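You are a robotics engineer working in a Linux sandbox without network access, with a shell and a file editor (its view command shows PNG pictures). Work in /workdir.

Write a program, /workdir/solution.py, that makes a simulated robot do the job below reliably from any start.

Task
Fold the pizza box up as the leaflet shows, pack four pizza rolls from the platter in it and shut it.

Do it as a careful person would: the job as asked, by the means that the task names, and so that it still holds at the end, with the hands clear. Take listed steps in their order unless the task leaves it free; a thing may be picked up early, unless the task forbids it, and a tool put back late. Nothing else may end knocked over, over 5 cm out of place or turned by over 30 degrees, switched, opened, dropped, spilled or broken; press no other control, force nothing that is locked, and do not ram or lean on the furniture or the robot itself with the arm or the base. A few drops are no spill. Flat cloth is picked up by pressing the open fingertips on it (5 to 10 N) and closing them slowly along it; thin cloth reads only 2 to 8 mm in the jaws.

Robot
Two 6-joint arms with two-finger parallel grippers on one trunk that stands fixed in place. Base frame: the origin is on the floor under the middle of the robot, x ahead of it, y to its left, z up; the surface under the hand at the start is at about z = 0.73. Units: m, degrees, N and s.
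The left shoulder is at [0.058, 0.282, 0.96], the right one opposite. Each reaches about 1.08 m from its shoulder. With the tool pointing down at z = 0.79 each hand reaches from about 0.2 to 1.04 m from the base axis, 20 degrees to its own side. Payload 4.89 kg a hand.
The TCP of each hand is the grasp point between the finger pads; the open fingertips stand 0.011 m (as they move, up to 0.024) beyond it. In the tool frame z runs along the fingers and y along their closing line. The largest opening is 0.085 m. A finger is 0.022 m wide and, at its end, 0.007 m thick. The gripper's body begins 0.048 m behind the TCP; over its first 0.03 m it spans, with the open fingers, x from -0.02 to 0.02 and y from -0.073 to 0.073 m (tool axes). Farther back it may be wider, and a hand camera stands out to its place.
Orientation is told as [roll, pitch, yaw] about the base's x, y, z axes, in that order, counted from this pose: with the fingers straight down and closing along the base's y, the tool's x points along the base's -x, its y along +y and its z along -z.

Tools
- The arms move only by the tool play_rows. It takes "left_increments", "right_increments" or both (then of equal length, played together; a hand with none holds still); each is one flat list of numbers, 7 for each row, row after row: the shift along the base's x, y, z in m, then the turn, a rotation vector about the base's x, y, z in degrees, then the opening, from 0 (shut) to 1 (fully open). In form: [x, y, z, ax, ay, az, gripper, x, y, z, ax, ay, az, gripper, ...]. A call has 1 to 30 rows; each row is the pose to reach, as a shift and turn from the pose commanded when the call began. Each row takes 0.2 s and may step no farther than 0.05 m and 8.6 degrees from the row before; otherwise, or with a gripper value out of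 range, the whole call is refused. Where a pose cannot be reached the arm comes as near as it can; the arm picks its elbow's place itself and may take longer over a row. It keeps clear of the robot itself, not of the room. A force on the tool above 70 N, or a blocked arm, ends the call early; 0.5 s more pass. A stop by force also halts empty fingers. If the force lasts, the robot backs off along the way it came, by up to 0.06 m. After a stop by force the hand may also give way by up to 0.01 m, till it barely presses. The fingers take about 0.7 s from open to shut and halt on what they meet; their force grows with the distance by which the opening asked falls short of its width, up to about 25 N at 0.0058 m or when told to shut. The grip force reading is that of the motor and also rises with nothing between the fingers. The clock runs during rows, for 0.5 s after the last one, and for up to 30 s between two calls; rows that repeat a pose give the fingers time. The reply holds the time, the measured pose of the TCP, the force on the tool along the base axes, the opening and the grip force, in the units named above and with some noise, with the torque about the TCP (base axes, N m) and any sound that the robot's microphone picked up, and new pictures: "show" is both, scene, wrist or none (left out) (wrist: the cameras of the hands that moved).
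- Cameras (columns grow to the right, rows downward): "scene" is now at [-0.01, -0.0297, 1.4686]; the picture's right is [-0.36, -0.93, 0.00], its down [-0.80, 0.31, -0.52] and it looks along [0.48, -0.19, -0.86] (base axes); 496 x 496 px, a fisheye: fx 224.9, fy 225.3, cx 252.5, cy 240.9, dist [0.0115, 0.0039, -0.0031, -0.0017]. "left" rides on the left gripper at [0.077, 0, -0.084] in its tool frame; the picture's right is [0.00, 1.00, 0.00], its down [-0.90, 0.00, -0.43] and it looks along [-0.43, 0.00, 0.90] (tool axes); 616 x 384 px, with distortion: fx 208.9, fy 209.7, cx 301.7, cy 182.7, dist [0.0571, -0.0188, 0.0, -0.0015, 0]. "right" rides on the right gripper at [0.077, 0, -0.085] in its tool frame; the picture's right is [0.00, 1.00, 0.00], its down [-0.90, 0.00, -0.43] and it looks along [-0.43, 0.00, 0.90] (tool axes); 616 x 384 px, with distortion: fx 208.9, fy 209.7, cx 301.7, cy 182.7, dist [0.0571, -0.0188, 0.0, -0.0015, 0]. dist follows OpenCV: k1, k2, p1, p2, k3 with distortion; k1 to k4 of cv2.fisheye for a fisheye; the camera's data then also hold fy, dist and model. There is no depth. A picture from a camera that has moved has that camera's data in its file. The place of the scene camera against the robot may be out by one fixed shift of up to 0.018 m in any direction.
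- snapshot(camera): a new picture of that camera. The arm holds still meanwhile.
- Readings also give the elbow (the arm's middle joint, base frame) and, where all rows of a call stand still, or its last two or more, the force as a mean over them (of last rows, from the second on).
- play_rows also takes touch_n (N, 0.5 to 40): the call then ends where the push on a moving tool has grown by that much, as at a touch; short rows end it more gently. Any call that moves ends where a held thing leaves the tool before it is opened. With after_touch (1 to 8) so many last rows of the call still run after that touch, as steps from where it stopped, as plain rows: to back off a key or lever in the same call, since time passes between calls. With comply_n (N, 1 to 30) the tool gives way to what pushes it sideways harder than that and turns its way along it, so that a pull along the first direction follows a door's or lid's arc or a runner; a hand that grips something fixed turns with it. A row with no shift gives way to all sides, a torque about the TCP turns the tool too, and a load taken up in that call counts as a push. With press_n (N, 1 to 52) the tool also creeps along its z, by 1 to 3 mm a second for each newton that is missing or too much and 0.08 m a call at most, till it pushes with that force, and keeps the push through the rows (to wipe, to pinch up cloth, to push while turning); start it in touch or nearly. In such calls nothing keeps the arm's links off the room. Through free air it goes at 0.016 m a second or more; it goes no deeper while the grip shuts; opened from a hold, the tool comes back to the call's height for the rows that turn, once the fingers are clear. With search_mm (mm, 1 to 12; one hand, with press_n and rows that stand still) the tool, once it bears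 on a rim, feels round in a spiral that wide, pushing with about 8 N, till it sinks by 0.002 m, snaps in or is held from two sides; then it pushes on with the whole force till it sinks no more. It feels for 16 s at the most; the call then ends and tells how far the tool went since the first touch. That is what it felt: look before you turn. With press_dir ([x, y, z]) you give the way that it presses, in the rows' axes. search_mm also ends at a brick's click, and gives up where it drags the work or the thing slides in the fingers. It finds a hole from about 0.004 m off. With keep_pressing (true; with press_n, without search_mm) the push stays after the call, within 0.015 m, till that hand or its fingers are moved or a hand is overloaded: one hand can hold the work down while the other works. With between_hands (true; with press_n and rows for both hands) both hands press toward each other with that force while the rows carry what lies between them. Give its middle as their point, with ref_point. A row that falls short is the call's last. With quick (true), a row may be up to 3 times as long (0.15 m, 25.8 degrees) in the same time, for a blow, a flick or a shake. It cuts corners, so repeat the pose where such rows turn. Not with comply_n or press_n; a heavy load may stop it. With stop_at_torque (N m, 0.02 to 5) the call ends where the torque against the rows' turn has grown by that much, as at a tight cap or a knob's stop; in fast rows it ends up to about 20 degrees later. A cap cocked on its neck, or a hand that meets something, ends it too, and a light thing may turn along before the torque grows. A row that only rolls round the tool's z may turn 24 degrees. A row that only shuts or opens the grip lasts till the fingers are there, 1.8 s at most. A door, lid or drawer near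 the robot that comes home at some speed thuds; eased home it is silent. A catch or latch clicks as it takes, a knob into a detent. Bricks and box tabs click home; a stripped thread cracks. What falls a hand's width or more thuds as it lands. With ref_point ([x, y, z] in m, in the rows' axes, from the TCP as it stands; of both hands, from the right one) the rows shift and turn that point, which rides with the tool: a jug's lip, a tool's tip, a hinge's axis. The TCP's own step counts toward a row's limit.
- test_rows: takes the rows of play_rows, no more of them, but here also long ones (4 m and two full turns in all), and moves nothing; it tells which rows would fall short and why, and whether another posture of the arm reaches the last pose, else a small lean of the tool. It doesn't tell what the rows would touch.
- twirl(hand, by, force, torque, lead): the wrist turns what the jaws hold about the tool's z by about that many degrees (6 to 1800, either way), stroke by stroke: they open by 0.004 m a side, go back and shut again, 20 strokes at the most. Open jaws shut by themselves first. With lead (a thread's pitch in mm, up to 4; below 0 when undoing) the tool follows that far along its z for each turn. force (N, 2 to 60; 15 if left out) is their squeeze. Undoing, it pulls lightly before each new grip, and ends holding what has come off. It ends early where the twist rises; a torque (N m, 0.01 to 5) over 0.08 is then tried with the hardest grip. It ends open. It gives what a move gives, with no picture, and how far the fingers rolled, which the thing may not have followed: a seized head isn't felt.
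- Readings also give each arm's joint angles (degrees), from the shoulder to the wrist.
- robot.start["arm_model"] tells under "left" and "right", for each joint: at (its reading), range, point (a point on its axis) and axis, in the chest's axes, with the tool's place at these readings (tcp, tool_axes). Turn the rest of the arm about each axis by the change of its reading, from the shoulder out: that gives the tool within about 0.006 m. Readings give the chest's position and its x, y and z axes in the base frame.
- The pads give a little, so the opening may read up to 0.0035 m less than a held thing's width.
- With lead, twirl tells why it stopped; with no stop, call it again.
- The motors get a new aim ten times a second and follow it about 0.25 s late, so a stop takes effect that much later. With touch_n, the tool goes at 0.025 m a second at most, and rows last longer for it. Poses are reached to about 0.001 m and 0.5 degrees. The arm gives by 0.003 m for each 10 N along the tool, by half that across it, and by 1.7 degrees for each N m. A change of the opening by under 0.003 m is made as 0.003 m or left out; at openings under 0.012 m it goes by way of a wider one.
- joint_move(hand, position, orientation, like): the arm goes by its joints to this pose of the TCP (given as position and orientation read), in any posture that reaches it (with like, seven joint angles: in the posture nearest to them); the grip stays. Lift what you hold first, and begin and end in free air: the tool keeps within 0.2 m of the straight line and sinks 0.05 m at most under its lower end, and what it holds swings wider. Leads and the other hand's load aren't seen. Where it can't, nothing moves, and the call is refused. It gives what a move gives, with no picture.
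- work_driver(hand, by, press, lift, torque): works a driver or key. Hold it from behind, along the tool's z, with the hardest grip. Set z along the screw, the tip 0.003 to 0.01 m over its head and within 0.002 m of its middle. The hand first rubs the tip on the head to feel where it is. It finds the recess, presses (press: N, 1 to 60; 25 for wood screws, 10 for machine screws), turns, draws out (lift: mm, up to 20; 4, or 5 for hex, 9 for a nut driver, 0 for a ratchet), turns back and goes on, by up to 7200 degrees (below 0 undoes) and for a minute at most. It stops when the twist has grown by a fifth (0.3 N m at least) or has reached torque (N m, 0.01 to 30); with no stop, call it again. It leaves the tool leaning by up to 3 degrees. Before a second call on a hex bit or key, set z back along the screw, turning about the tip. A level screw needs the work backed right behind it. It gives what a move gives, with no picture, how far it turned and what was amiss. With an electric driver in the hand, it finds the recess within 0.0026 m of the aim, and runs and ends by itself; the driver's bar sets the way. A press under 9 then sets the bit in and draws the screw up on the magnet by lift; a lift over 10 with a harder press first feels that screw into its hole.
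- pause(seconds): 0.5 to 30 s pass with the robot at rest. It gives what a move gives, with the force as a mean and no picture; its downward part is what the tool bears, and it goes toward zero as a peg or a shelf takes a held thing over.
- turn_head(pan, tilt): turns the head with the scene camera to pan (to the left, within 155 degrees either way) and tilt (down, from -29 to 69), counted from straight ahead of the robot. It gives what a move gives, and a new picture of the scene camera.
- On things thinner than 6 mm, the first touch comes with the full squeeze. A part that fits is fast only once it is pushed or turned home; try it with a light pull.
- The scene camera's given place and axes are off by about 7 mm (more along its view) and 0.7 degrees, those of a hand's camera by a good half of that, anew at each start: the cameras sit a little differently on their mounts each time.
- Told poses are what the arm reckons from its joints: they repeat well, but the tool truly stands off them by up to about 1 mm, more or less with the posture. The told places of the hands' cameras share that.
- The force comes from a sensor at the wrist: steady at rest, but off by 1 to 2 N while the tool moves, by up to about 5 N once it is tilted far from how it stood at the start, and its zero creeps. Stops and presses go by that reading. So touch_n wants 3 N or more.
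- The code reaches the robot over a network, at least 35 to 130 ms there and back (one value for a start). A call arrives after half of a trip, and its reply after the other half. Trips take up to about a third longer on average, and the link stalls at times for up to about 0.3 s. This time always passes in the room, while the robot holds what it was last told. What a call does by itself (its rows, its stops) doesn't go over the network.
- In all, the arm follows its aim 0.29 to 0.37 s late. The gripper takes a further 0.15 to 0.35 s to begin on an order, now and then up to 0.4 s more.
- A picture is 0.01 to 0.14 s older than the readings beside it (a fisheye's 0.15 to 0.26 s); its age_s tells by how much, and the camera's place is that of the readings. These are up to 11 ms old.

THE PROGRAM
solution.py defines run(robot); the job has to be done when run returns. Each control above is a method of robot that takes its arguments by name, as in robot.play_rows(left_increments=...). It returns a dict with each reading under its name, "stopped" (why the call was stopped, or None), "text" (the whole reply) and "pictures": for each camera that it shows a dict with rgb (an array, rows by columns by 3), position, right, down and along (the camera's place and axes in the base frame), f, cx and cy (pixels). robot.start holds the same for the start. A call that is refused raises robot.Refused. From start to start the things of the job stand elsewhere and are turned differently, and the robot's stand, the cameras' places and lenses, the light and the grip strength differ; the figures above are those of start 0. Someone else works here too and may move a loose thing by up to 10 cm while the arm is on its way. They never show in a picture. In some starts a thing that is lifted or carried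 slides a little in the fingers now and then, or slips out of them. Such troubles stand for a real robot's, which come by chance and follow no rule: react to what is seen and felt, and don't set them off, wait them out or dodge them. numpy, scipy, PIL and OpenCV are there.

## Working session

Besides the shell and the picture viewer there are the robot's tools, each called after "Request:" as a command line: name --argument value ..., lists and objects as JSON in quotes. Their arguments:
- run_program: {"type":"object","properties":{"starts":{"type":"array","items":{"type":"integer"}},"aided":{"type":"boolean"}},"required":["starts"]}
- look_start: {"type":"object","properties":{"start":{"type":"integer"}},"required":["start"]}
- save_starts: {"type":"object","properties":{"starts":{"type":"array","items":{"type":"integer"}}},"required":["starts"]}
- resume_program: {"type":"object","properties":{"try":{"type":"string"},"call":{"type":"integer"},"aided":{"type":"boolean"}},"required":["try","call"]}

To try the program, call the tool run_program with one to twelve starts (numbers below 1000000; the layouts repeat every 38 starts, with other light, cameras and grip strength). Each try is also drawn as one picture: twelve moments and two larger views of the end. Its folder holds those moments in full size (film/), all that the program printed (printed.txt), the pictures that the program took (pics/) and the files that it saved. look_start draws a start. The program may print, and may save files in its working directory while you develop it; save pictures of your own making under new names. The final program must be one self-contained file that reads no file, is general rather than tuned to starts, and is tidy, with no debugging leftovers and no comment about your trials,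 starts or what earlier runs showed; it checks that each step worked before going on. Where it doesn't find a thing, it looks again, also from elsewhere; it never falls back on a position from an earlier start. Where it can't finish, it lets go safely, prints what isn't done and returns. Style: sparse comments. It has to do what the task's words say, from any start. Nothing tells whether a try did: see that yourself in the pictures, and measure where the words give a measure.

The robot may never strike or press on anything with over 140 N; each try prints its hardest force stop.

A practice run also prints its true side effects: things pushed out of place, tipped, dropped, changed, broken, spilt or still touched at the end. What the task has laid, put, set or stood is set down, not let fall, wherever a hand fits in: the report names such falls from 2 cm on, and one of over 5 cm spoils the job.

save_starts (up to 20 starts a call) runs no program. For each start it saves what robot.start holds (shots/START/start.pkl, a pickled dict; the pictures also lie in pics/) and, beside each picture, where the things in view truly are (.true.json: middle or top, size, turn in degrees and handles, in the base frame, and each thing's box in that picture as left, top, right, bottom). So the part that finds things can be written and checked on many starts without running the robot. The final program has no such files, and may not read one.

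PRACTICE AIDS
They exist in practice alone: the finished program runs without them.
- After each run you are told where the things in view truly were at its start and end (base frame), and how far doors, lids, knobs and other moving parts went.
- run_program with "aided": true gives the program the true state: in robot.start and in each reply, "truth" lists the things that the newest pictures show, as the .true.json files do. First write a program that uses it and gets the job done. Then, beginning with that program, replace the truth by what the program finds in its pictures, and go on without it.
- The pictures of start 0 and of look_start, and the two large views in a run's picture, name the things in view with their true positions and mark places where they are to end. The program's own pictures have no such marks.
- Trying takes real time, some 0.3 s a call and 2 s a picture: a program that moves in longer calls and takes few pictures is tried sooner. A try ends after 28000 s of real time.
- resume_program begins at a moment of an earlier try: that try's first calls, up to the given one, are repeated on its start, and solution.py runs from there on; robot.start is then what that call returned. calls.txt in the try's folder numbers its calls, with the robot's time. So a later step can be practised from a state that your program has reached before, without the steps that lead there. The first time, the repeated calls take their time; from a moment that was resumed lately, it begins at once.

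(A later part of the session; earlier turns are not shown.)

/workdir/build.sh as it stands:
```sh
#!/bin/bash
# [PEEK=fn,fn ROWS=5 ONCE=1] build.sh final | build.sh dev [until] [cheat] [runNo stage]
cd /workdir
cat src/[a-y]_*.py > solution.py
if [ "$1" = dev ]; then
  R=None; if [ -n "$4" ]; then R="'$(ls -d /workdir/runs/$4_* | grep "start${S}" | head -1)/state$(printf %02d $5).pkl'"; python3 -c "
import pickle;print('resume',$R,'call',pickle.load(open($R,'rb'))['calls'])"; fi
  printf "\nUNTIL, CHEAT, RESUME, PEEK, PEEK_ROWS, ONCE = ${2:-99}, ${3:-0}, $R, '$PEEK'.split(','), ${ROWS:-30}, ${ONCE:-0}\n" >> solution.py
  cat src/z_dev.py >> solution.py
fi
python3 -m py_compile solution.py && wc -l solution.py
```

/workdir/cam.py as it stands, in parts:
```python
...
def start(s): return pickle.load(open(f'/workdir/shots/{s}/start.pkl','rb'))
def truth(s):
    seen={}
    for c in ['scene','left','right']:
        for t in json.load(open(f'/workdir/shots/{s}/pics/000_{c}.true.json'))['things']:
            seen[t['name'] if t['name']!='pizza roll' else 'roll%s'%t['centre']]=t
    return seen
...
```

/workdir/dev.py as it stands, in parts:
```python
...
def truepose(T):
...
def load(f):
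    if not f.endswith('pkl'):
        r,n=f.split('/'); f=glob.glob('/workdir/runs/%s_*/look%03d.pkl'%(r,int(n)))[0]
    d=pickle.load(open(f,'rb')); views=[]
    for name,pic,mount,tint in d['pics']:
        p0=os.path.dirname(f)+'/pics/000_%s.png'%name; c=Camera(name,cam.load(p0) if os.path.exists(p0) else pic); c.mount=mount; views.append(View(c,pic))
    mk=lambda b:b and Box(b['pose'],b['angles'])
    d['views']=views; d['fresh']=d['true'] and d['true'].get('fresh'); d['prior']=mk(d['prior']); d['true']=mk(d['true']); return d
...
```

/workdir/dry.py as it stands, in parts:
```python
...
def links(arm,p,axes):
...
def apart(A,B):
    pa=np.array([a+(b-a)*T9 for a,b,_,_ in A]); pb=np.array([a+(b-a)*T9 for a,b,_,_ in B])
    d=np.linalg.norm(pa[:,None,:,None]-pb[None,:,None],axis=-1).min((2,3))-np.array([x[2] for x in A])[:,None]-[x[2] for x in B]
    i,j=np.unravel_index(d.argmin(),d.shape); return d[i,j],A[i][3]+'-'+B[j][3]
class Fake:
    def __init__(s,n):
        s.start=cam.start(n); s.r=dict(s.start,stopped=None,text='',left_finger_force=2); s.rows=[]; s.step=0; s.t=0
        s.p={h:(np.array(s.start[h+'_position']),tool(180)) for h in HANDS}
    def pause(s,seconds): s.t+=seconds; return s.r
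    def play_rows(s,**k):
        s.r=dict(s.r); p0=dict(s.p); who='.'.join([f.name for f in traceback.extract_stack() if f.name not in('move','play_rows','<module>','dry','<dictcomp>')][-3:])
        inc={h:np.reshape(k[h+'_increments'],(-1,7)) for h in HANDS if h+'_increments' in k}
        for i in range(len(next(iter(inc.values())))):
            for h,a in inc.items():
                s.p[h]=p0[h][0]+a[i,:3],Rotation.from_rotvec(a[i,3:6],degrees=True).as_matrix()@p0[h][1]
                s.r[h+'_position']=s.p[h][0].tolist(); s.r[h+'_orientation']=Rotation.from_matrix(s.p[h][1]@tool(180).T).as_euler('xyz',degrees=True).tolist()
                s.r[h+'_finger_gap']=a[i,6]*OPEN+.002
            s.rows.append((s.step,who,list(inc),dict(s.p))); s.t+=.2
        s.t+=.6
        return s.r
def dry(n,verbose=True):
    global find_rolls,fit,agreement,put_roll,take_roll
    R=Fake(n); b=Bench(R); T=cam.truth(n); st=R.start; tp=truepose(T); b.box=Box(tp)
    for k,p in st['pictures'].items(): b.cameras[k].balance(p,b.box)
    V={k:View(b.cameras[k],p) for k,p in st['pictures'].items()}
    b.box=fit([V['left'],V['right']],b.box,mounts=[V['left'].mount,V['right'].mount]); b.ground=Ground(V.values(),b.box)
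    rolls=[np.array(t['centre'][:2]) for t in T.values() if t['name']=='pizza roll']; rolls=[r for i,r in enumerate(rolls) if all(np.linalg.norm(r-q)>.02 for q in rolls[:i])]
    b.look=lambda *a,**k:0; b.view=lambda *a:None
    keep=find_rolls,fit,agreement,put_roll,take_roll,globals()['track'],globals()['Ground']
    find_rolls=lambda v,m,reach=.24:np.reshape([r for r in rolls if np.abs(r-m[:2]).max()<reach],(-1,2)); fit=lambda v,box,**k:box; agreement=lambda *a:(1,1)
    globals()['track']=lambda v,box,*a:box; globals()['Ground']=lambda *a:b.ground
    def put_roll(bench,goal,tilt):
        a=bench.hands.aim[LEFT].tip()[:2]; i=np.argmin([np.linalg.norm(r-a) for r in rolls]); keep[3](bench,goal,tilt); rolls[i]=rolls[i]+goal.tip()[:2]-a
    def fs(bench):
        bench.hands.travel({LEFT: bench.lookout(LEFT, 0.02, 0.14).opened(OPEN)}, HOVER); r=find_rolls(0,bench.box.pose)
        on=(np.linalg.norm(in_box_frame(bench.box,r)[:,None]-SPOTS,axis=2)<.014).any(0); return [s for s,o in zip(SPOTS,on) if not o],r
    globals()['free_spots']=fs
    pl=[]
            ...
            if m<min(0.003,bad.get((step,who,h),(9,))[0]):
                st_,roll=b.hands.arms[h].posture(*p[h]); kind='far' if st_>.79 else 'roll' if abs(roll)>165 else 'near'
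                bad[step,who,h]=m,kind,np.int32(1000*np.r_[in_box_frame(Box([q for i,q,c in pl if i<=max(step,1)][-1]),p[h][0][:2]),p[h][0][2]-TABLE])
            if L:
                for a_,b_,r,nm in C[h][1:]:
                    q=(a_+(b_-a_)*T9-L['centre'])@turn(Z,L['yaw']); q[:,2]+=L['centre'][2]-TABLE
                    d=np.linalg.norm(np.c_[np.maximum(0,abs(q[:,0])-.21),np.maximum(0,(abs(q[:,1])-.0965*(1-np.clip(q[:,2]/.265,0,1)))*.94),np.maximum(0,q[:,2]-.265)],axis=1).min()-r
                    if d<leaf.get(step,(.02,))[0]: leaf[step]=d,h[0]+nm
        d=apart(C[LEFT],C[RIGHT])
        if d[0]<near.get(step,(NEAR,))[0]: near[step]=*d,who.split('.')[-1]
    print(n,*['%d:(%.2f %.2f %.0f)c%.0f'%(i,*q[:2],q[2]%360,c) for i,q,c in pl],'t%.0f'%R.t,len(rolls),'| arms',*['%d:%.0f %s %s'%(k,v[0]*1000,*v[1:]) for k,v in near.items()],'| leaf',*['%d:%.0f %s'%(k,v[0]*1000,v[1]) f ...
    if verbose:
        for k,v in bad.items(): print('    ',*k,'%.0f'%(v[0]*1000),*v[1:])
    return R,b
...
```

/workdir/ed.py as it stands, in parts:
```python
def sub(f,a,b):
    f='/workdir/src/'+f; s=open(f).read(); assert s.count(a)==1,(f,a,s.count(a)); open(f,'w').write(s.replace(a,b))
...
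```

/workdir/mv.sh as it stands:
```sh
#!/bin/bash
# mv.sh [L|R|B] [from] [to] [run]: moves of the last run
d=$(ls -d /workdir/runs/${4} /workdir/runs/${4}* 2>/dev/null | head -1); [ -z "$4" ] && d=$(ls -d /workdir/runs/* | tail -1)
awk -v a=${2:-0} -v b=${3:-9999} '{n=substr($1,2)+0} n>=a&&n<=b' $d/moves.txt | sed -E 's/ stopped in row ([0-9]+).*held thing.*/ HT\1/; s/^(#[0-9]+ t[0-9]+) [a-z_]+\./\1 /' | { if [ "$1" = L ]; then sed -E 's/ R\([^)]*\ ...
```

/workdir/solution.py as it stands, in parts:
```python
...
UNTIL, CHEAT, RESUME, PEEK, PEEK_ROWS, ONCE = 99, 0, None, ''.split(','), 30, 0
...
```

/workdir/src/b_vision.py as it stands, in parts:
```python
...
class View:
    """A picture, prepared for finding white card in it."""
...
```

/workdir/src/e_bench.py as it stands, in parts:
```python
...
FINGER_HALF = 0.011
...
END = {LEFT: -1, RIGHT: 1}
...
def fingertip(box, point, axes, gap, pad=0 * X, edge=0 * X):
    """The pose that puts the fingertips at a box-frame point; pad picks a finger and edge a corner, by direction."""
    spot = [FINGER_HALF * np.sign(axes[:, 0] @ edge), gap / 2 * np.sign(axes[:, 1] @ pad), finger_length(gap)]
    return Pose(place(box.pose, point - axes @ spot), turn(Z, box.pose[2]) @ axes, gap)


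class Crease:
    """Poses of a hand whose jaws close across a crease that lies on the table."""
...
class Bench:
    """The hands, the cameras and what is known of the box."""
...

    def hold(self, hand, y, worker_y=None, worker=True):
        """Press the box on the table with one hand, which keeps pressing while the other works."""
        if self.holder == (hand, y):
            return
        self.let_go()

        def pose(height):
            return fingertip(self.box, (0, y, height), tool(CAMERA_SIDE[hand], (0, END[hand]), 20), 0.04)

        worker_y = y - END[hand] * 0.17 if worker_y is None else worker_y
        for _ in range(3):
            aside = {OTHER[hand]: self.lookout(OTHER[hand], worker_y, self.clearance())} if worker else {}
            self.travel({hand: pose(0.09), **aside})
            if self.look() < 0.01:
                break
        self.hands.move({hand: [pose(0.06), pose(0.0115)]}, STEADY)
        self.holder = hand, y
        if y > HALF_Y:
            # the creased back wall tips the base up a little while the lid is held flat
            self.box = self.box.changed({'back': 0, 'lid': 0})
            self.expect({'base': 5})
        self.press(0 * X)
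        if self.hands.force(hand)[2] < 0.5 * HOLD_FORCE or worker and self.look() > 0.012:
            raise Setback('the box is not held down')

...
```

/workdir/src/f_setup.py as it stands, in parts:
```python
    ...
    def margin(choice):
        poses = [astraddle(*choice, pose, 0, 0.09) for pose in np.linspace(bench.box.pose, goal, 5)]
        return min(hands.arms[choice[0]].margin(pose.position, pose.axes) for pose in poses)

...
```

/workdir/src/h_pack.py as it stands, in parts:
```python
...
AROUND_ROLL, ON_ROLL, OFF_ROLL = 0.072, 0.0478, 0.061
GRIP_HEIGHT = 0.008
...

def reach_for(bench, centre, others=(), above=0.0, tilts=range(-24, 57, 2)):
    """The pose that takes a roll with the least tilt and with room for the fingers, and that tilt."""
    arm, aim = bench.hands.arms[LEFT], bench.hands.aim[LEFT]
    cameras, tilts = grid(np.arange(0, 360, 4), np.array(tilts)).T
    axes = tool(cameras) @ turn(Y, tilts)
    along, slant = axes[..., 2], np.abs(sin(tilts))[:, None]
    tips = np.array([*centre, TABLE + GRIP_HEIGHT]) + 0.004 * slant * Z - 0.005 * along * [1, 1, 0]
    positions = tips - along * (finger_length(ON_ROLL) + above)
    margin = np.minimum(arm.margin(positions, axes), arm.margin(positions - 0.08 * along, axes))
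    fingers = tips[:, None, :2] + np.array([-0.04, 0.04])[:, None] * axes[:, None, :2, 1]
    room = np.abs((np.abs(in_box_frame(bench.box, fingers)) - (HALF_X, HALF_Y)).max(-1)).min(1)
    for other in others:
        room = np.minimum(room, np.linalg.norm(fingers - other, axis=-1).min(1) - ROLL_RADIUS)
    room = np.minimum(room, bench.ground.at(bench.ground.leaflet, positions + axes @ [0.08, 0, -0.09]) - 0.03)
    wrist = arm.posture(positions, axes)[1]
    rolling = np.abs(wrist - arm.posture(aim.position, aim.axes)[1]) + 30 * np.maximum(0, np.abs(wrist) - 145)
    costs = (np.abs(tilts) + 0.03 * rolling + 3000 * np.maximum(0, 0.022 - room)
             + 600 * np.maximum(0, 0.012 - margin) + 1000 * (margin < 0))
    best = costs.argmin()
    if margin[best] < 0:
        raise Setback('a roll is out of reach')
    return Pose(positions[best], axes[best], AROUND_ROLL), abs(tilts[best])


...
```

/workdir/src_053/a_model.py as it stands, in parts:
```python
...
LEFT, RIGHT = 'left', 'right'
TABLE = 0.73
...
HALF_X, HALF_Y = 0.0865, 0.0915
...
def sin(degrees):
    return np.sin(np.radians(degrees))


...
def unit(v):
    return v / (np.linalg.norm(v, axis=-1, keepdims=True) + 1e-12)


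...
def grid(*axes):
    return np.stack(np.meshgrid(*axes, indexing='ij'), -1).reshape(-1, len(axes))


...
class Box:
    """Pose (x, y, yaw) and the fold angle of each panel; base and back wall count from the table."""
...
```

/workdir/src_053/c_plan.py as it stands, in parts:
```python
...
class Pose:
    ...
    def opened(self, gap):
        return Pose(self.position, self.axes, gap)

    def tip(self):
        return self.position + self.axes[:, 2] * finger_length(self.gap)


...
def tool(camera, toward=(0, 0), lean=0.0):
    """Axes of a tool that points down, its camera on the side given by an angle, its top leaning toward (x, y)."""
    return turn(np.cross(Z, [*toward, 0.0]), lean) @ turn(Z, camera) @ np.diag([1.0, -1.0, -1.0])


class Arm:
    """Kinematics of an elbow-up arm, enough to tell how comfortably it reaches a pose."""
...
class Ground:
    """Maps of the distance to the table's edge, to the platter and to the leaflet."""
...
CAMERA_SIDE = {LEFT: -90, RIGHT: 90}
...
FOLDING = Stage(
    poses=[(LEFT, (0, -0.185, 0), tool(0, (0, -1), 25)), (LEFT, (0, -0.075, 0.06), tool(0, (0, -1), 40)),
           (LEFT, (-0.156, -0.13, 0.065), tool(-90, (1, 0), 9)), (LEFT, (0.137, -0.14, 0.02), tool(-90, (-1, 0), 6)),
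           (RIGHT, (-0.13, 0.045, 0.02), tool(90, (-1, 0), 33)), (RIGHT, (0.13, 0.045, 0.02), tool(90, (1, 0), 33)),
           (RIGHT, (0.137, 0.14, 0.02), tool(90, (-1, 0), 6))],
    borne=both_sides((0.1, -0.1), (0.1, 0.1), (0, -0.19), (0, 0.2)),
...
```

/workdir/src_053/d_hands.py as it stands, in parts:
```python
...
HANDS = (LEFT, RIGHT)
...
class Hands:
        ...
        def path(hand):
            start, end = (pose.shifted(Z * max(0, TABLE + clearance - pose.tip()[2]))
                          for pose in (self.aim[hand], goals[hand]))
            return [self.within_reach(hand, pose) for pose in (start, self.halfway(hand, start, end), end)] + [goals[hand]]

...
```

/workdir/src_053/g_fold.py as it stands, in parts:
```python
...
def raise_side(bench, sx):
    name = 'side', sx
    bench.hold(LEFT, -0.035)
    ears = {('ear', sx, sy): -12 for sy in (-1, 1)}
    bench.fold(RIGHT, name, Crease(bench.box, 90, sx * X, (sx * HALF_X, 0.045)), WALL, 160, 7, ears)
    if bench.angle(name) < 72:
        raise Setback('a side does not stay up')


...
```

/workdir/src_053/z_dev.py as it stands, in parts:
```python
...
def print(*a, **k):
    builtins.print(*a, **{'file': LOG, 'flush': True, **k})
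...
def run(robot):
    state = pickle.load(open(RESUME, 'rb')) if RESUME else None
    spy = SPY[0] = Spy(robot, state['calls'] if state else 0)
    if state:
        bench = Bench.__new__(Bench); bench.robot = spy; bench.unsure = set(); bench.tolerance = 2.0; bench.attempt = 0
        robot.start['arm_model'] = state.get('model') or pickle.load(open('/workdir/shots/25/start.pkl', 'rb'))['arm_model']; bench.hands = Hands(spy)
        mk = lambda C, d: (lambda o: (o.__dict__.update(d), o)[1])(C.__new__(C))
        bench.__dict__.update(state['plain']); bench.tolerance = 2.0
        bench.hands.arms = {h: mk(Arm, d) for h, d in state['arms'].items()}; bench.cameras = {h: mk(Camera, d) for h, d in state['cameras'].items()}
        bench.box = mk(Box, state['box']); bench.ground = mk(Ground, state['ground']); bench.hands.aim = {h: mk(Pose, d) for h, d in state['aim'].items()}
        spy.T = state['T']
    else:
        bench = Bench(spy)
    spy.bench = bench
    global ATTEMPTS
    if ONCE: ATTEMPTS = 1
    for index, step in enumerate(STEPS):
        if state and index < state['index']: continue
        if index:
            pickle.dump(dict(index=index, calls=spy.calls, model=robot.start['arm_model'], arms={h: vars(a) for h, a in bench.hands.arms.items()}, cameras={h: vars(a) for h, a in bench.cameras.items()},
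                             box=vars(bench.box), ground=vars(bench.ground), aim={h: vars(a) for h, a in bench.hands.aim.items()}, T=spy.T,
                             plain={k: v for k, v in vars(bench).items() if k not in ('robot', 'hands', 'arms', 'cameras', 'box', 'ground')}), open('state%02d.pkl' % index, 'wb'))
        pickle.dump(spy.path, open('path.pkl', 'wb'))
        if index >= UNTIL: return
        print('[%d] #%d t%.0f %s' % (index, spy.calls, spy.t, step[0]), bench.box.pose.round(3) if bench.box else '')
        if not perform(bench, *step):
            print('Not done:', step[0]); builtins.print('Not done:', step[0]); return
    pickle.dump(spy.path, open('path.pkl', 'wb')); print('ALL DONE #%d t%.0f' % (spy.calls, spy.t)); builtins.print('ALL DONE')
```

```bash
cd /workdir && export OMP_NUM_THREADS=1 && sed -i "s/^    for k,p in st\['pictures'\].items(): b.cameras\[k\].balance(p,b.box)$//; s/find_rolls=lambda v,m,reach=.24/find_rolls=lambda v,m,g=0,reach=.24/" dry.py && grep -c "would meet" runs/*/log.txt | grep -v ":0" ; cat > t13.py <<'E'
from dry import *
import os
for dn in sorted(glob.glob('runs/053*')+glob.glob('runs/049*')):
    if not os.path.exists(dn+'/path.pkl'): continue
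    P=pickle.load(open(dn+'/path.pkl','rb')); st=pickle.load(open(dn+'/state01.pkl','rb'))
    arms={h:(lambda o:(o.__dict__.update(d),o)[1])(Arm.__new__(Arm)) for h,d in st['arms'].items()}
    calls={}
    for f in sorted(glob.glob(dn+'/state*.pkl')): s=pickle.load(open(f,'rb')); calls[s['index']]=s['calls']
    best={}
    for c,pose,aim,k in P:
        step=max([0]+[i for i,x in calls.items() if x<c])
        inc={h:np.reshape(k[h+'_increments'],(-1,7)) for h in HANDS if h+'_increments' in k}
        for i in range(0,len(next(iter(inc.values())))):
            p={h:(aim[h][0]+inc[h][i,:3],Rotation.from_rotvec(inc[h][i,3:6],degrees=True).as_matrix()@aim[h][1]) if h in inc else aim[h] for h in HANDS}
            d=apart(*[links(arms[h],*p[h]) for h in HANDS])
            if d[0]<best.get(step,(.03,))[0]: best[step]=*d,c
    print(dn[5:],np.round(st['box']['pose'],2),arms['left'].base,*['%d:%.0f %s#%d'%(k,v[0]*1000,*v[1:]) for k,v in best.items()])
E
python3 t13.py; grep "^#55 " runs/053_start45/moves.txt | cut -c180-; grep -n "^55\|^ *55" runs/053_start45/calls.txt | cut -c1-400
```

```text
runs/048_start22/log.txt:4
runs/053_start45/log.txt:4
049_start11 [  0.58  -0.2  149.56] [0.06 0.42 0.96] 2:29 body-body#62 11:25 body-body#201 12:24 body-body#216
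049_start18 [  0.64  -0.11 149.37] [0.06 0.42 0.96] 2:29 body-body#81 11:26 body-body#210 12:24 body-body#223
049_start2 [  0.65  -0.12 148.91] [0.06 0.42 0.96] 2:29 body-body#54 11:26 body-body#181 12:24 body-body#195
049_start22 [   0.48    0.19 -187.43] [0.06 0.42 0.96] 2:24 w1-w2#51 11:27 body-body#183 12:24 body-body#196
049_start31 [  0.57  -0.23 145.68] [0.06 0.42 0.96] 2:29 body-body#72 11:25 body-body#230 12:22 body-body#243
049_start5 [   0.47    0.12 -179.78] [0.06 0.42 0.96] 2:28 body-body#53 11:27 body-body#185 12:25 body-body#198
053_start42 [  0.64  -0.09 148.83] [0.06 0.42 0.96] 2:27 w1-w2#50 11:26 body-body#180 12:22 body-body#194
053_start45 [  0.65  -0.06 146.9 ] [0.06 0.42 0.96] 1:29 body-body#51
053_start51 [  0.58  -0.2  149.21] [0.06 0.42 0.96] 2:29 body-body#65 11:26 body-body#200 12:24 body-body#213
053_start61 [  0.61  -0.19 148.75] [0.06 0.42 0.96] 2:28 body-body#107 11:28 body-body#269 12:24 body-body#282
053_start62 [  0.45   0.12 183.7 ] [0.06 0.42 0.96] 2:29 body-body#85 11:26 body-body#215 12:25 body-body#228
053_start65 [  0.64  -0.12 148.97] [0.06 0.42 0.96] 1:29 body-body#40 2:27 body-body#54 11:27 body-body#181 12:23 body-body#194
053_start69 [  0.62  -0.17 151.3 ] [0.06 0.42 0.96] 2:28 body-body#185 11:25 body-body#322 12:22 body-body#335
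053_start72 [   0.54    0.1  -196.67] [0.06 0.42 0.96] 1:29 body-body#40 2:25 w1-w2#51 11:25 body-body#181 12:23 body-body#218
: the arm would meet the other arm; sho
55:55 88.0 s play_rows
```

```bash
cd /workdir && ./mv.sh L 440 500 053_start69 | cut -c1-130 | grep -v "wait\|travel"; sed -n '/^#487/,/^#492/p' runs/053_start69/moves.txt | cut -c1-100; grep -n "take_roll (" runs/053_start69/log.txt | tail -12
```

```text
#440 t779 put_roll L(-33.1 -30.1 9.7) F(-0.5 0.4 0.5) g48.3 f1.4
#441 t781 grip L(-33.3 -30.0 13.2) F(-0.9 0.2 0.6) g61.1 f0.2
#442 t783 back_off L(-33.3 -30.0 87.6) F(0.0 0.1 0.5) g61.1 f0.0
#450 t797 take_roll L(-199.1 -306.7 35.3) F(-0.4 1.9 0.9) g72.0 f0.1
#451 t799 take_roll L(-216.4 -302.5 16.5) F(-0.5 2.1 2.0) g72.0 f0.3 stopped in row 5 (left hand): the force on the tool changed b
#452 t801 grip L(-216.4 -302.5 16.5) F(-0.6 2.1 1.9) g72.0 f0.2
#453 t802 back_off L(-164.3 -318.1 75.9) F(-1.1 1.9 0.6) g72.0 f0.0
#462 t823 take_roll L(-200.9 -308.1 35.3) F(-1.2 1.8 1.0) g72.0 f0.0
#463 t825 take_roll L(-217.1 -303.9 16.7) F(-1.3 2.1 2.1) g72.0 f0.0 stopped in row 5 (left hand): the force on the tool changed b
#464 t826 grip L(-217.0 -304.0 16.8) F(-0.9 1.7 1.2) g72.0 f0.0
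#465 t828 back_off L(-165.7 -319.6 76.1) F(-1.7 2.3 0.6) g72.0 f0.1
#474 t849 take_roll L(-200.0 -309.0 34.1) F(-1.3 2.3 0.3) g72.0 f0.0
#475 t851 take_roll L(-215.9 -304.4 16.6) F(-0.8 1.9 1.4) g72.0 f0.1 stopped in row 5 (left hand): the force on the tool changed b
#476 t852 grip L(-215.9 -304.6 16.6) F(-0.5 1.7 1.1) g72.0 f0.1
#477 t854 back_off L(-164.4 -320.7 75.9) F(-0.9 2.0 0.2) g72.0 f0.0
#486 t874 take_roll L(-200.6 -307.5 34.5) F(-0.9 2.2 1.0) g72.0 f0.0
#487 t876 take_roll L(-216.9 -304.0 16.5) F(1.0 2.0 3.5) g72.3 f0.9
#488 t877 grip_roll L(-221.4 -304.2 16.3) F(1.1 -0.8 9.6) g49.3 f2.4
#492 t882 put_roll L(-120.6 -225.5 44.4) F(-1.2 2.3 0.9) g48.3 f0.0
#493 t883 put_roll L(-120.6 -225.8 35.6) F(-0.5 2.0 1.5) g48.3 f0.0
#494 t885 put_roll L(-120.6 -225.6 10.7) F(-1.2 1.7 1.8) g48.3 f0.2
#495 t887 grip L(-118.9 -226.1 12.7) F(-1.2 1.7 0.8) g61.1 f0.0
#496 t889 back_off L(-71.6 -241.1 67.6) F(-1.9 2.9 0.4) g61.1 f0.2
#487 t876 pack_rolls.take_roll L(-216.9 -304.0 16.5) F(1.0 2.0 3.5) g72.3 f0.9 R(0.3 259.9 273.8) F(
#488 t877 take_roll.grip_roll L(-221.4 -304.2 16.3) F(1.1 -0.8 9.6) g49.3 f2.4 R(0.4 259.9 273.9) F(
#489 t878 grip_roll.wait L(-221.4 -304.1 16.3) F(1.1 -0.8 9.7) g49.3 f2.3 R(0.4 259.9 273.9) F(-0.1 
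#490 t879 grip_roll.wait L(-221.4 -304.1 16.3) F(1.2 -0.6 9.5) g49.3 f3.0 R(0.4 259.9 273.9) F(-0.0 
#491 t880 grip_roll.wait L(-221.4 -304.1 16.3) F(1.2 -0.6 9.7) g49.3 f2.3 R(0.4 259.9 273.9) F(-0.1 
#492 t882 pack_rolls.put_roll L(-120.6 -225.5 44.4) F(-1.2 2.3 0.9) g48.3 f0.0 R(0.2 259.9 273.7) F(
80:  #383 t686 take_roll (-225 -301)e2 (-131 -307)e4
85:  #394 t702 take_roll (-216 -218)e2 (-131 -247)e3 (-224 -299)e2
89:  #412 t733 take_roll (-214 -219)e4 (-225 -301)e2
93:  #431 t764 take_roll (-126 -226)e5
97:  #449 t795 take_roll (-223 -300)e3
102:  #461 t821 take_roll (-225 -301)e2
107:  #473 t847 take_roll (-225 -301)e2
112:  #485 t872 take_roll (-225 -301)e3
116:  #504 t908 take_roll (-229 -302)e3
120:  #523 t944 take_roll (-226 -299)e3
124:  #542 t980 take_roll (-224 -299)e4
131:  #565 t1017 take_roll (-127 -225)e3
```

```bash
cd /workdir && export OMP_NUM_THREADS=1 && cat > t14.py <<'E'
from dry import *
st=pickle.load(open('runs/053_start45/state02.pkl','rb')); arms={h:(lambda o:(o.__dict__.update(d),o)[1])(Arm.__new__(Arm)) for h,d in st['arms'].items()}
def D(pose,y=0.,z=.12,hy=-.035,hl=20,lean=4,x=.1445):
    box=Box(pose); L=fingertip(box,(0,hy,.006),tool(-90,(0,-1),hl),.04); R=Crease(box,90,X,(HALF_X,y)).pose(lean,x-HALF_X,z)
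    d=apart(links(arms[LEFT],L.position,L.axes),links(arms[RIGHT],R.position,R.axes)); return '%.0f %s'%(d[0]*1e3,d[1])
for pose in ((.654,-.058,146.8),(.654,-.058,153),(.64,-.09,148.8),(.54,.1,163.3),(.48,.19,172.6),(.57,-.23,145.7),(.6,-.1,160),(.45,.12,184)):
    print(pose,[D(pose,z=z) for z in (.12,.065,0)],'| y+20',[D(pose,.02,z) for z in (.12,.065,0)],'| lean26',[D(pose,0,z,hl=26) for z in (.12,.065,0)])
E
python3 t14.py; python3 - <<'E'
import cam
for s in (4,31,18):
    T=cam.truth(s); print({k:(v.get('centre'),v.get('size'),v.get('yaw')) for k,v in T.items() if 'platter' in k or k.startswith('roll')})
E
```

```text
(0.654, -0.058, 146.8) ['25 w1-body', '24 w1-w3', '25 w1-w2'] | y+20 ['44 w1-body', '43 w1-w3', '44 w1-w2'] | lean26 ['46 w1-body', '45 w1-w3', '47 w1-w3']
(0.654, -0.058, 153) ['34 w1-body', '33 w1-w3', '34 w1-w3'] | y+20 ['53 w1-body', '52 w1-w3', '53 w1-w3'] | lean26 ['55 w1-body', '54 w1-w3', '55 w1-w3']
(0.64, -0.09, 148.8) ['31 w1-body', '31 w1-w3', '32 w1-w3'] | y+20 ['51 w1-body', '50 w1-w3', '51 w1-w3'] | lean26 ['53 w1-body', '52 w1-w3', '53 w1-w3']
(0.54, 0.1, 163.3) ['31 w1-body', '30 w1-w3', '32 w1-w2'] | y+20 ['51 w1-body', '50 w1-w3', '51 w1-w2'] | lean26 ['52 w1-body', '51 w1-w3', '52 w1-w3']
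(0.48, 0.19, 172.6) ['29 w1-body', '28 w1-w3', '29 w1-w2'] | y+20 ['48 w1-body', '47 w1-w3', '48 w1-w2'] | lean26 ['48 w1-body', '47 w1-w3', '49 w1-w3']
(0.57, -0.23, 145.7) ['46 w1-body', '44 w1-w3', '46 w1-w3'] | y+20 ['65 w1-body', '64 w1-w3', '65 w1-w3'] | lean26 ['67 w1-body', '66 w1-w3', '62 body-body']
(0.6, -0.1, 160) ['53 w1-body', '52 w1-w3', '53 w1-w3'] | y+20 ['73 w1-body', '71 w1-w3', '68 body-body'] | lean26 ['74 w1-body', '73 w1-w3', '62 body-body']
(0.45, 0.12, 184) ['64 w1-body', '63 w1-w3', '59 body-body'] | y+20 ['84 w1-body', '78 body-body', '68 body-body'] | lean26 ['82 w1-body', '74 body-body', '62 body-body']
{'roll[1.024, 0.023, 0.745]': ([1.024, 0.023, 0.745], [0.054, 0.054, 0.022], -121.0), 'roll[0.945, 0.07, 0.745]': ([0.945, 0.07, 0.745], [0.054, 0.054, 0.022], 19.0), 'roll[0.988, 0.142, 0.745]': ([0.988, 0.142, 0.745], [0.054, 0.054, 0.022], 89.0), 'roll[1.067, 0.095, 0.745]': ([1.067, 0.095, 0.745], [0.054, 0.054, 0.022], -51.0)}
{'roll[0.97, -0.077, 0.745]': ([0.97, -0.077, 0.745], [0.054, 0.054, 0.022], -100.0), 'roll[1.024, -0.013, 0.745]': ([1.024, -0.013, 0.745], [0.054, 0.054, 0.022], -170.0), 'roll[0.954, 0.046, 0.745]': ([0.954, 0.046, 0.745], [0.054, 0.054, 0.022], 50.0), 'roll[0.9, -0.018, 0.745]': ([0.9, -0.018, 0.745], [0.054, 0.054, 0.022], 120.0)}
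{'roll[0.92, 0.0, 0.745]': ([0.92, 0.0, 0.745], [0.054, 0.054, 0.022], 103.0), 'roll[0.99, 0.046, 0.745]': ([0.99, 0.046, 0.745], [0.054, 0.054, 0.022], 33.0), 'roll[1.04, -0.031, 0.745]': ([1.04, -0.031, 0.745], [0.054, 0.054, 0.022], 173.0), 'roll[0.97, -0.077, 0.745]': ([0.97, -0.077, 0.745], [0.054, 0.054, 0.022], -117.0)}
```

```bash
cd /workdir && export OMP_NUM_THREADS=1 && python3 - <<'E'
from ed import *
sub('e_bench.py',"def hold(self, hand, y, worker_y=None, worker=True):","def hold(self, hand, y, worker_y=None, worker=True, lean=20):")
sub('e_bench.py',"tool(CAMERA_SIDE[hand], (0, END[hand]), 20), 0.04)","tool(CAMERA_SIDE[hand], (0, END[hand]), lean), 0.04)")
sub('g_fold.py',"    bench.hold(LEFT, -0.035)\n    ears","    bench.hold(LEFT, -0.035, lean=24)\n    ears")
sub('h_pack.py',"""    along, slant = axes[..., 2], np.abs(sin(tilts))[:, None]
    tips = np.array([*centre, TABLE + GRIP_HEIGHT]) + 0.004 * slant * Z - 0.005 * along * [1, 1, 0]
""","""    along, slant = axes[..., 2], np.abs(sin(tilts))[:, None]
    tips = np.array([*centre, TABLE + GRIP_HEIGHT]) + (FINGER_HALF + 0.001) * slant * Z + 0.006 * along * [1, 1, 0]
""")
E
cat dryall.sh; NEAR=.034 bash dryall.sh 2>&1 | cut -c1-260 | tail -90
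```

```text
(NEAR=.015 python3 dry.py $(seq 0 18) > tmp/d1.txt &  NEAR=.015 python3 dry.py $(seq 19 37) > tmp/d2.txt; wait); cat tmp/d1.txt tmp/d2.txt | sed 's/| arms | leaf$//' | cut -c1-170
Traceback (most recent call last):
  File "/workdir/dry.py", line 85, in <module>
    for n in map(int,sys.argv[1:]): dry(n)
                                    ~~~^^^
  File "/workdir/dry.py", line 61, in dry
    R.step=17; b.withdraw()
               ~~~~~~~~~~^^
  File "src", line 1014, in withdraw
AttributeError: 'Fake' object has no attribute 'Refused'
Traceback (most recent call last):
  File "/workdir/dry.py", line 85, in <module>
    for n in map(int,sys.argv[1:]): dry(n)
                                    ~~~^^^
  File "/workdir/dry.py", line 61, in dry
    R.step=17; b.withdraw()
               ~~~~~~~~~~^^
  File "src", line 1014, in withdraw
AttributeError: 'Fake' object has no attribute 'Refused'
```

```bash
cd /workdir && export OMP_NUM_THREADS=1 && sed -i 's/^class Fake:/class Fake:\n    Refused=KeyError/' dry.py && sed -i 's/NEAR=.015/NEAR=${NEAR:-.015}/g; s/cut -c1-170/cut -c1-${W:-170}/' dryall.sh && sed -i "s/d=apart(C\[LEFT\],C\[RIGHT\])/d=apart(C[LEFT],C[RIGHT]); d=(d[0]+.014*(d[1]=='body-body'),d[1])/" dry.py && W=230 NEAR=.034 bash dryall.sh 2>&1 | tail -90
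```

```text
0 1:(0.60 -0.08 152)c11 t547 4 
1 1:(0.47 0.11 181)c6 t550 4 
2 1:(0.65 -0.12 152)c9 t548 4 
3 1:(0.64 -0.07 149)c1 t543 4 
4 1:(0.64 -0.09 151)c1 t609 4 
     14 pack_rolls.take_roll.travel left -2 far [-189 -317  155]
     14 pack_rolls.take_roll left 0 far [-272 -370   31]
     14 pack_rolls.take_roll.grip_roll left 0 far [-272 -370   31]
5 1:(0.47 0.11 181)c9 t548 4 
6 1:(0.63 -0.07 150)c5 t566 4 
7 1:(0.63 -0.09 150)c3 t546 4 
8 1:(0.63 -0.10 149)c2 t543 4 
9 1:(0.63 -0.07 152)c0 t570 4 
10 1:(0.64 -0.09 150)c1 t547 4 
11 1:(0.57 -0.19 151)c4 9:(0.66 -0.13 146)c2 t553 4 
12 1:(0.46 0.11 184)c10 t548 4 
13 1:(0.59 -0.18 152)c6 9:(0.67 -0.15 143)c6 t556 4 
14 1:(0.61 -0.03 153)c4 t547 4 
15 1:(0.62 -0.04 153)c1 t543 4 
16 1:(0.62 -0.13 146)c10 t565 4 
17 1:(0.60 -0.04 156)c6 t538 4 
18 1:(0.64 -0.12 150)c8 t666 4 
     14 pack_rolls.take_roll.travel left -30 far [-262 -275  105]
     14 pack_rolls.take_roll left 1 far [-255 -208   31]
     14 pack_rolls.take_roll.grip_roll left 1 far [-255 -208   31]
     14 pack_rolls.fs.travel left -11 far [-242 -273  119]
     15 tuck_wings.block.travel left -11 far [-242 -273  119]
19 1:(0.63 -0.09 150)c2 t545 4 
20 1:(0.63 -0.07 152)c8 t570 4 
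21 1:(0.59 -0.16 152)c3 9:(0.63 -0.07 153)c4 t551 4 
22 1:(0.48 0.18 171)c7 13:(0.46 0.08 181)c5 t569 4 
23 1:(0.61 -0.19 151)c18 9:(0.67 -0.14 144)c5 t554 4 
24 1:(0.46 0.12 183)c12 13:(0.52 0.05 166)c4 t565 4 
25 1:(0.62 -0.09 150)c6 t540 4 
26 1:(0.63 -0.14 145)c12 t599 4 
     14 pack_rolls.take_roll.travel left 3 far [-145 -329  155]
27 1:(0.65 -0.12 153)c7 t577 4 
28 1:(0.64 -0.09 151)c2 t599 4 
     14 pack_rolls.take_roll.travel left -1 far [-162 -418  153]
29 1:(0.65 -0.12 153)c8 t542 4 
30 1:(0.61 -0.03 154)c4 t545 4 
31 1:(0.59 -0.21 149)c20 9:(0.67 -0.14 144)c1 t625 4 
     14 pack_rolls.take_roll.travel left 1 far [-131 -242  156]
     14 pack_rolls.take_roll left 2 far [-202 -313   31]
     14 pack_rolls.take_roll.grip_roll left 2 far [-202 -313   31]
32 1:(0.48 0.20 170)c3 13:(0.46 0.08 181)c5 t564 4 | arms 2:32 w1-w2 prise | leaf
33 1:(0.48 0.20 170)c3 13:(0.46 0.08 181)c6 t563 4 | arms 2:32 w1-w2 prise | leaf
34 1:(0.53 0.10 162)c10 t549 4 
35 1:(0.64 -0.13 149)c10 t598 4 
36 1:(0.64 -0.03 148)c6 t530 4 | arms 2:33 w1-w2 prise | leaf
37 1:(0.64 -0.13 152)c8 t595 4 
     14 pack_rolls.take_roll left 0 far [-240 -238   32]
     14 pack_rolls.take_roll.grip_roll left 0 far [-240 -238   32]
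```

```bash
cd /workdir && export OMP_NUM_THREADS=1 && python3 - <<'E'
from ed import *
sub('h_pack.py',"""    cameras, tilts = grid(np.arange(0, 360, 4), np.array(tilts)).T
""","""    cameras, tilts, sooner = grid(np.arange(0, 360, 4), np.arange(-24, 57, 2), [0, 0.004, 0.008, 0.012]).T
""")
sub('h_pack.py',"def reach_for(bench, centre, others=(), above=0.0, tilts=range(-24, 57, 2)):","def reach_for(bench, centre, others=(), above=0.0):")
sub('h_pack.py',"""    along, slant = axes[..., 2], np.abs(sin(tilts))[:, None]
    tips = np.array([*centre, TABLE + GRIP_HEIGHT]) + (FINGER_HALF + 0.001) * slant * Z + 0.006 * along * [1, 1, 0]
""","""    along, slant = axes[..., 2], np.abs(sin(tilts))[:, None]
    tips = (np.array([*centre, TABLE + GRIP_HEIGHT]) + (FINGER_HALF + 0.001) * slant * Z
            + (0.006 - sooner[:, None]) * along * [1, 1, 0])
""")
sub('h_pack.py',"""    costs = (np.abs(tilts) + 0.03 * rolling + 3000 * np.maximum(0, 0.022 - room)
""","""    costs = (np.abs(tilts) + 2000 * sooner + 0.03 * rolling + 3000 * np.maximum(0, 0.022 - room)
""")
s=open('src/z_dev.py').read()
s=s.replace("        if state and index < state['index']: continue\n","        if state and index < state['index'] or ONLY and index not in ONLY: continue\n        if ONLY and step[1]: step = step[0], FOLDING, *step[2:]\n")
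open('src/z_dev.py','w').write(s)
s=open('build.sh').read().replace('PEEK_ROWS, ONCE = ','PEEK_ROWS, ONCE, ONLY = ').replace('${ONCE:-0}\\n','${ONCE:-0}, [$ONLY]\\n'); open('build.sh','w').write(s)
E
cat > t15.py <<'E'
from dry import *
for n in (4,18,31,37,28,26,35,27):
    st=cam.start(n); T=cam.truth(n); b=Bench(Fake(n)); b.box=Box(truepose(T)); b.ground=Ground([View(b.cameras[k],p) for k,p in st['pictures'].items()],b.box)
    rolls=np.array([t['centre'][:2] for k,t in T.items() if k.startswith('roll')]); arm=b.hands.arms[LEFT]; out=[]
    for r in sorted(rolls,key=lambda r:np.linalg.norm(r-arm.base[:2])):
        p,t=reach_for(b,r); tip=p.opened(ON_ROLL).tip(); out.append('d%.3f t%d off%.0f m%.0f'%(np.linalg.norm(r-arm.base[:2]),t,(tip[:2]-r)@unit(p.axes[:2,2])*1e3,arm.margin(p.position,p.axes)*1e3))
    print(n,out)
E
python3 t15.py
```

```text
4 ['d0.952 t10 off1 m13', 'd0.969 t14 off1 m13', 'd1.043 t40 off4 m3', 'd1.058 t46 off4 m0']
18 ['d0.957 t12 off1 m15', 'd1.003 t22 off2 m9', 'd1.037 t38 off4 m7', 'd1.079 t54 off2 m1']
31 ['d0.947 t8 off1 m10', 'd0.969 t14 off1 m12', 'd1.037 t38 off4 m8', 'd1.057 t44 off4 m2']
37 ['d0.924 t4 off0 m15', 'd0.942 t8 off1 m13', 'd1.015 t24 off2 m4', 'd1.031 t36 off4 m11']
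28 ['d0.921 t4 off0 m19', 'd0.964 t12 off1 m10', 'd1.002 t22 off2 m9', 'd1.042 t40 off4 m3']
26 ['d0.932 t6 off1 m15', 'd0.956 t10 off1 m10', 'd1.016 t24 off2 m3', 'd1.037 t40 off4 m10']
35 ['d0.923 t4 off0 m16', 'd0.955 t10 off1 m11', 'd1.010 t24 off2 m9', 'd1.039 t38 off4 m5']
27 ['d0.903 t0 off0 m19', 'd0.942 t8 off1 m13', 'd0.987 t18 off2 m11', 'd1.023 t32 off3 m9']
```

```bash
cd /workdir && export OMP_NUM_THREADS=1 && python3 dry.py 18 4 31 | cut -c1-150; ONLY=0,14 ./build.sh dev
```

```text
18 1:(0.64 -0.12 150)c8 t626 4 | arms | leaf
     14 pack_rolls.take_roll.travel left -4 far [-188 -254  150]
     14 pack_rolls.take_roll left 1 far [-286 -278   30]
     14 pack_rolls.take_roll.grip_roll left 1 far [-286 -278   30]
4 1:(0.64 -0.09 151)c1 t609 4 | arms | leaf
     14 pack_rolls.take_roll.travel left -2 far [-189 -317  155]
     14 pack_rolls.take_roll left 0 far [-272 -370   31]
     14 pack_rolls.take_roll.grip_roll left 0 far [-272 -370   31]
31 1:(0.59 -0.21 149)c20 9:(0.67 -0.14 144)c1 t625 4 | arms | leaf
     14 pack_rolls.take_roll.travel left 1 far [-131 -242  156]
     14 pack_rolls.take_roll left 2 far [-202 -313   31]
     14 pack_rolls.take_roll.grip_roll left 2 far [-202 -313   31]
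1854 solution.py
```

```bash
cd /workdir && sed -n '1,/^\[1\]/p' runs/053_start69/log.txt | cut -c1-120 | head -40; sed -n '1,/^\[1\]/p' runs/053_start61/log.txt | cut -c1-120 | head -24; cat > t16.py <<'E'
from dev import *
import sys
for dn in sys.argv[1:]:
    for f in sorted(glob.glob('runs/%s/look*.pkl'%dn)):
        d=load(f)
        if d['k']['tolerance']>3: print(f[-7:-4],d['who'],'prior',d['prior'].pose.round(3),'true',d['true'].pose.round(3))
E
python3 t16.py 053_start69 053_start61
```

```text
[0] #0 t0 place the blank 
  #4 t8 survey 393/398 err 6.2 2.2 -0.3 BAD 0.2s
  #7 t12 slide_blank 158/168 err 5.8 -0.2 0.4 BAD 0.1s
  #13 t23 slide_blank 175/216 err 3.3 -0.1 -0.3 0.3s
  #16 t27 slide_blank 180/191 err 5.6 -0.7 0.4 BAD 0.3s
  #22 t38 slide_blank 154/213 err 3.3 -0.4 -0.4 0.3s
  #25 t42 slide_blank 178/194 err 5.5 -1.4 0.2 BAD 0.1s
  #31 t52 slide_blank 152/207 err 3.4 -1.2 -0.5 0.3s
  #34 t55 slide_blank 169/182 err 5.5 -1.2 0.3 BAD 0.2s
  #40 t64 slide_blank 147/171 err 3.4 -1.8 -0.5 0.3s
place the blank: the box does not come to a place within reach
  #48 t76 survey 432/437 err 6.4 2.0 -0.2 BAD 0.1s
  #51 t79 slide_blank 154/179 err 2.8 -2.6 -0.4 0.1s
  #57 t87 slide_blank 149/171 err 3.5 -2.1 -0.3 0.2s
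  #60 t90 slide_blank 152/177 err 3.3 -2.8 -0.3 0.2s
  #66 t98 slide_blank 148/167 err 3.0 -2.3 -0.5 0.1s
  #69 t100 slide_blank 169/174 err 4.0 -1.7 -0.1 BAD 0.1s
  #75 t108 slide_blank 147/172 err 3.4 -2.6 -0.5 0.1s
  #78 t111 slide_blank 155/177 err 3.0 -3.2 -0.6 0.1s
  #84 t119 slide_blank 150/167 err 3.1 -2.3 -0.5 0.1s
place the blank: the box does not come to a place within reach
  #92 t129 survey 458/465 err 6.4 1.8 -0.2 BAD 0.1s
  #95 t133 slide_blank 149/176 err 3.0 -3.1 -0.5 0.1s
  #101 t141 slide_blank 151/159 err 3.5 -3.2 -0.2 0.1s
  #104 t143 slide_blank 162/165 err 4.9 -3.4 0.2 BAD 0.1s
  #110 t151 slide_blank 143/175 err 3.1 -2.9 -0.6 0.2s
[1] #122 t163 raise the left side [  0.625  -0.17  151.3  ]
[0] #0 t0 place the blank 
  #4 t7 survey 451/464 err 0.9 1.8 -0.2 0.1s
  #7 t10 slide_blank 156/195 err -0.6 -0.5 -0.3 0.4s
  #13 t21 slide_blank 141/189 err 0.1 3.5 -0.3 0.4s
  #16 t24 slide_blank 161/198 err -0.4 -0.3 -0.2 0.2s
  #22 t33 slide_blank 146/191 err -0.2 3.9 -0.3 0.3s
  #25 t36 slide_blank 164/200 err -0.7 -0.3 -0.2 0.2s
  #31 t46 slide_blank 148/180 err -0.1 0.7 -0.3 0.2s
  #34 t49 slide_blank 138/179 err -0.6 -0.6 -0.3 0.3s
  #40 t57 slide_blank 142/173 err -0.5 0.3 -0.3 0.1s
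place the blank: the box does not come to a place within reach
  #48 t67 survey 436/451 err 2.4 -0.3 -0.2 0.1s
  #51 t71 slide_blank 138/177 err -0.3 -0.8 -0.3 0.3s
  #57 t79 slide_blank 147/189 err -0.5 0.7 -0.2 0.4s
  #60 t82 slide_blank 136/175 err -0.7 -0.4 -0.3 0.4s
  #66 t90 slide_blank 137/168 err -0.4 -0.5 -0.4 0.1s
[1] #78 t102 raise the left side [  0.611  -0.19  148.754]
004 survey prior [ 0.668 -0.244 94.837] true [ 0.675 -0.244 95.5  ]
007 slide_blank prior [ 0.672 -0.238 95.153] true [ 0.675 -0.244 95.5  ]
013 slide_blank prior [  0.59   -0.208 149.151] true [  0.685  -0.224 111.391]
016 slide_blank prior [  0.684  -0.221 111.063] true [  0.685  -0.224 111.455]
022 slide_blank prior [  0.56   -0.231 146.634] true [  0.663  -0.223 117.245]
025 slide_blank prior [  0.662  -0.22  116.875] true [  0.663  -0.223 117.253]
031 slide_blank prior [  0.56   -0.23  146.725] true [  0.643  -0.222 123.267]
034 slide_blank prior [  0.642  -0.218 122.787] true [  0.643  -0.222 123.191]
040 slide_blank prior [  0.59   -0.208 149.085] true [  0.63   -0.206 134.96 ]
048 survey prior [  0.629  -0.203 134.508] true [  0.63   -0.206 135.017]
051 slide_blank prior [  0.624  -0.203 134.849] true [  0.63   -0.206 134.96 ]
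057 slide_blank prior [  0.59   -0.213 148.537] true [  0.605  -0.211 143.622]
060 slide_blank prior [  0.603  -0.207 143.328] true [  0.605  -0.211 143.622]
066 slide_blank prior [  0.58   -0.217 148.132] true [  0.601  -0.209 143.58 ]
069 slide_blank prior [  0.6    -0.205 143.094] true [  0.601  -0.209 143.58 ]
075 slide_blank prior [  0.59   -0.215 148.341] true [  0.6    -0.207 143.885]
078 slide_blank prior [  0.599  -0.203 143.35 ] true [  0.6    -0.207 143.885]
084 slide_blank prior [  0.6    -0.203 149.678] true [  0.603  -0.199 146.516]
092 survey prior [  0.602  -0.196 146.027] true [  0.603  -0.199 146.5  ]
095 slide_blank prior [  0.597  -0.197 146.282] true [  0.603  -0.199 146.516]
101 slide_blank prior [  0.66   -0.147 155.809] true [  0.644  -0.15  159.144]
104 slide_blank prior [  0.642  -0.146 158.955] true [  0.644  -0.15  159.144]
110 slide_blank prior [  0.62   -0.186 151.563] true [  0.626  -0.171 151.226]
004 survey prior [  0.673  -0.215 117.694] true [  0.676  -0.211 117.965]
007 slide_blank prior [  0.674  -0.211 117.751] true [  0.676  -0.211 117.932]
013 slide_blank prior [  0.6    -0.201 149.871] true [  0.668  -0.202 125.55 ]
016 slide_blank prior [  0.665  -0.204 125.298] true [  0.668  -0.202 125.5  ]
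022 slide_blank prior [  0.59   -0.214 148.448] true [  0.655  -0.204 129.218]
025 slide_blank prior [  0.652  -0.207 128.923] true [  0.655  -0.204 129.153]
031 slide_blank prior [  0.61   -0.197 150.365] true [  0.63   -0.195 143.282]
034 slide_blank prior [  0.63   -0.195 142.991] true [  0.63   -0.195 143.282]
040 slide_blank prior [  0.61   -0.195 150.524] true [  0.624  -0.195 145.803]
048 survey prior [  0.624  -0.195 145.51 ] true [  0.624  -0.195 145.701]
051 slide_blank prior [  0.622  -0.193 145.457] true [  0.624  -0.195 145.803]
057 slide_blank prior [  0.59   -0.213 148.574] true [  0.61   -0.201 144.631]
060 slide_blank prior [  0.61   -0.202 144.401] true [  0.61   -0.201 144.631]
066 slide_blank prior [  0.61   -0.192 150.865] true [  0.611  -0.19  149.104]
```

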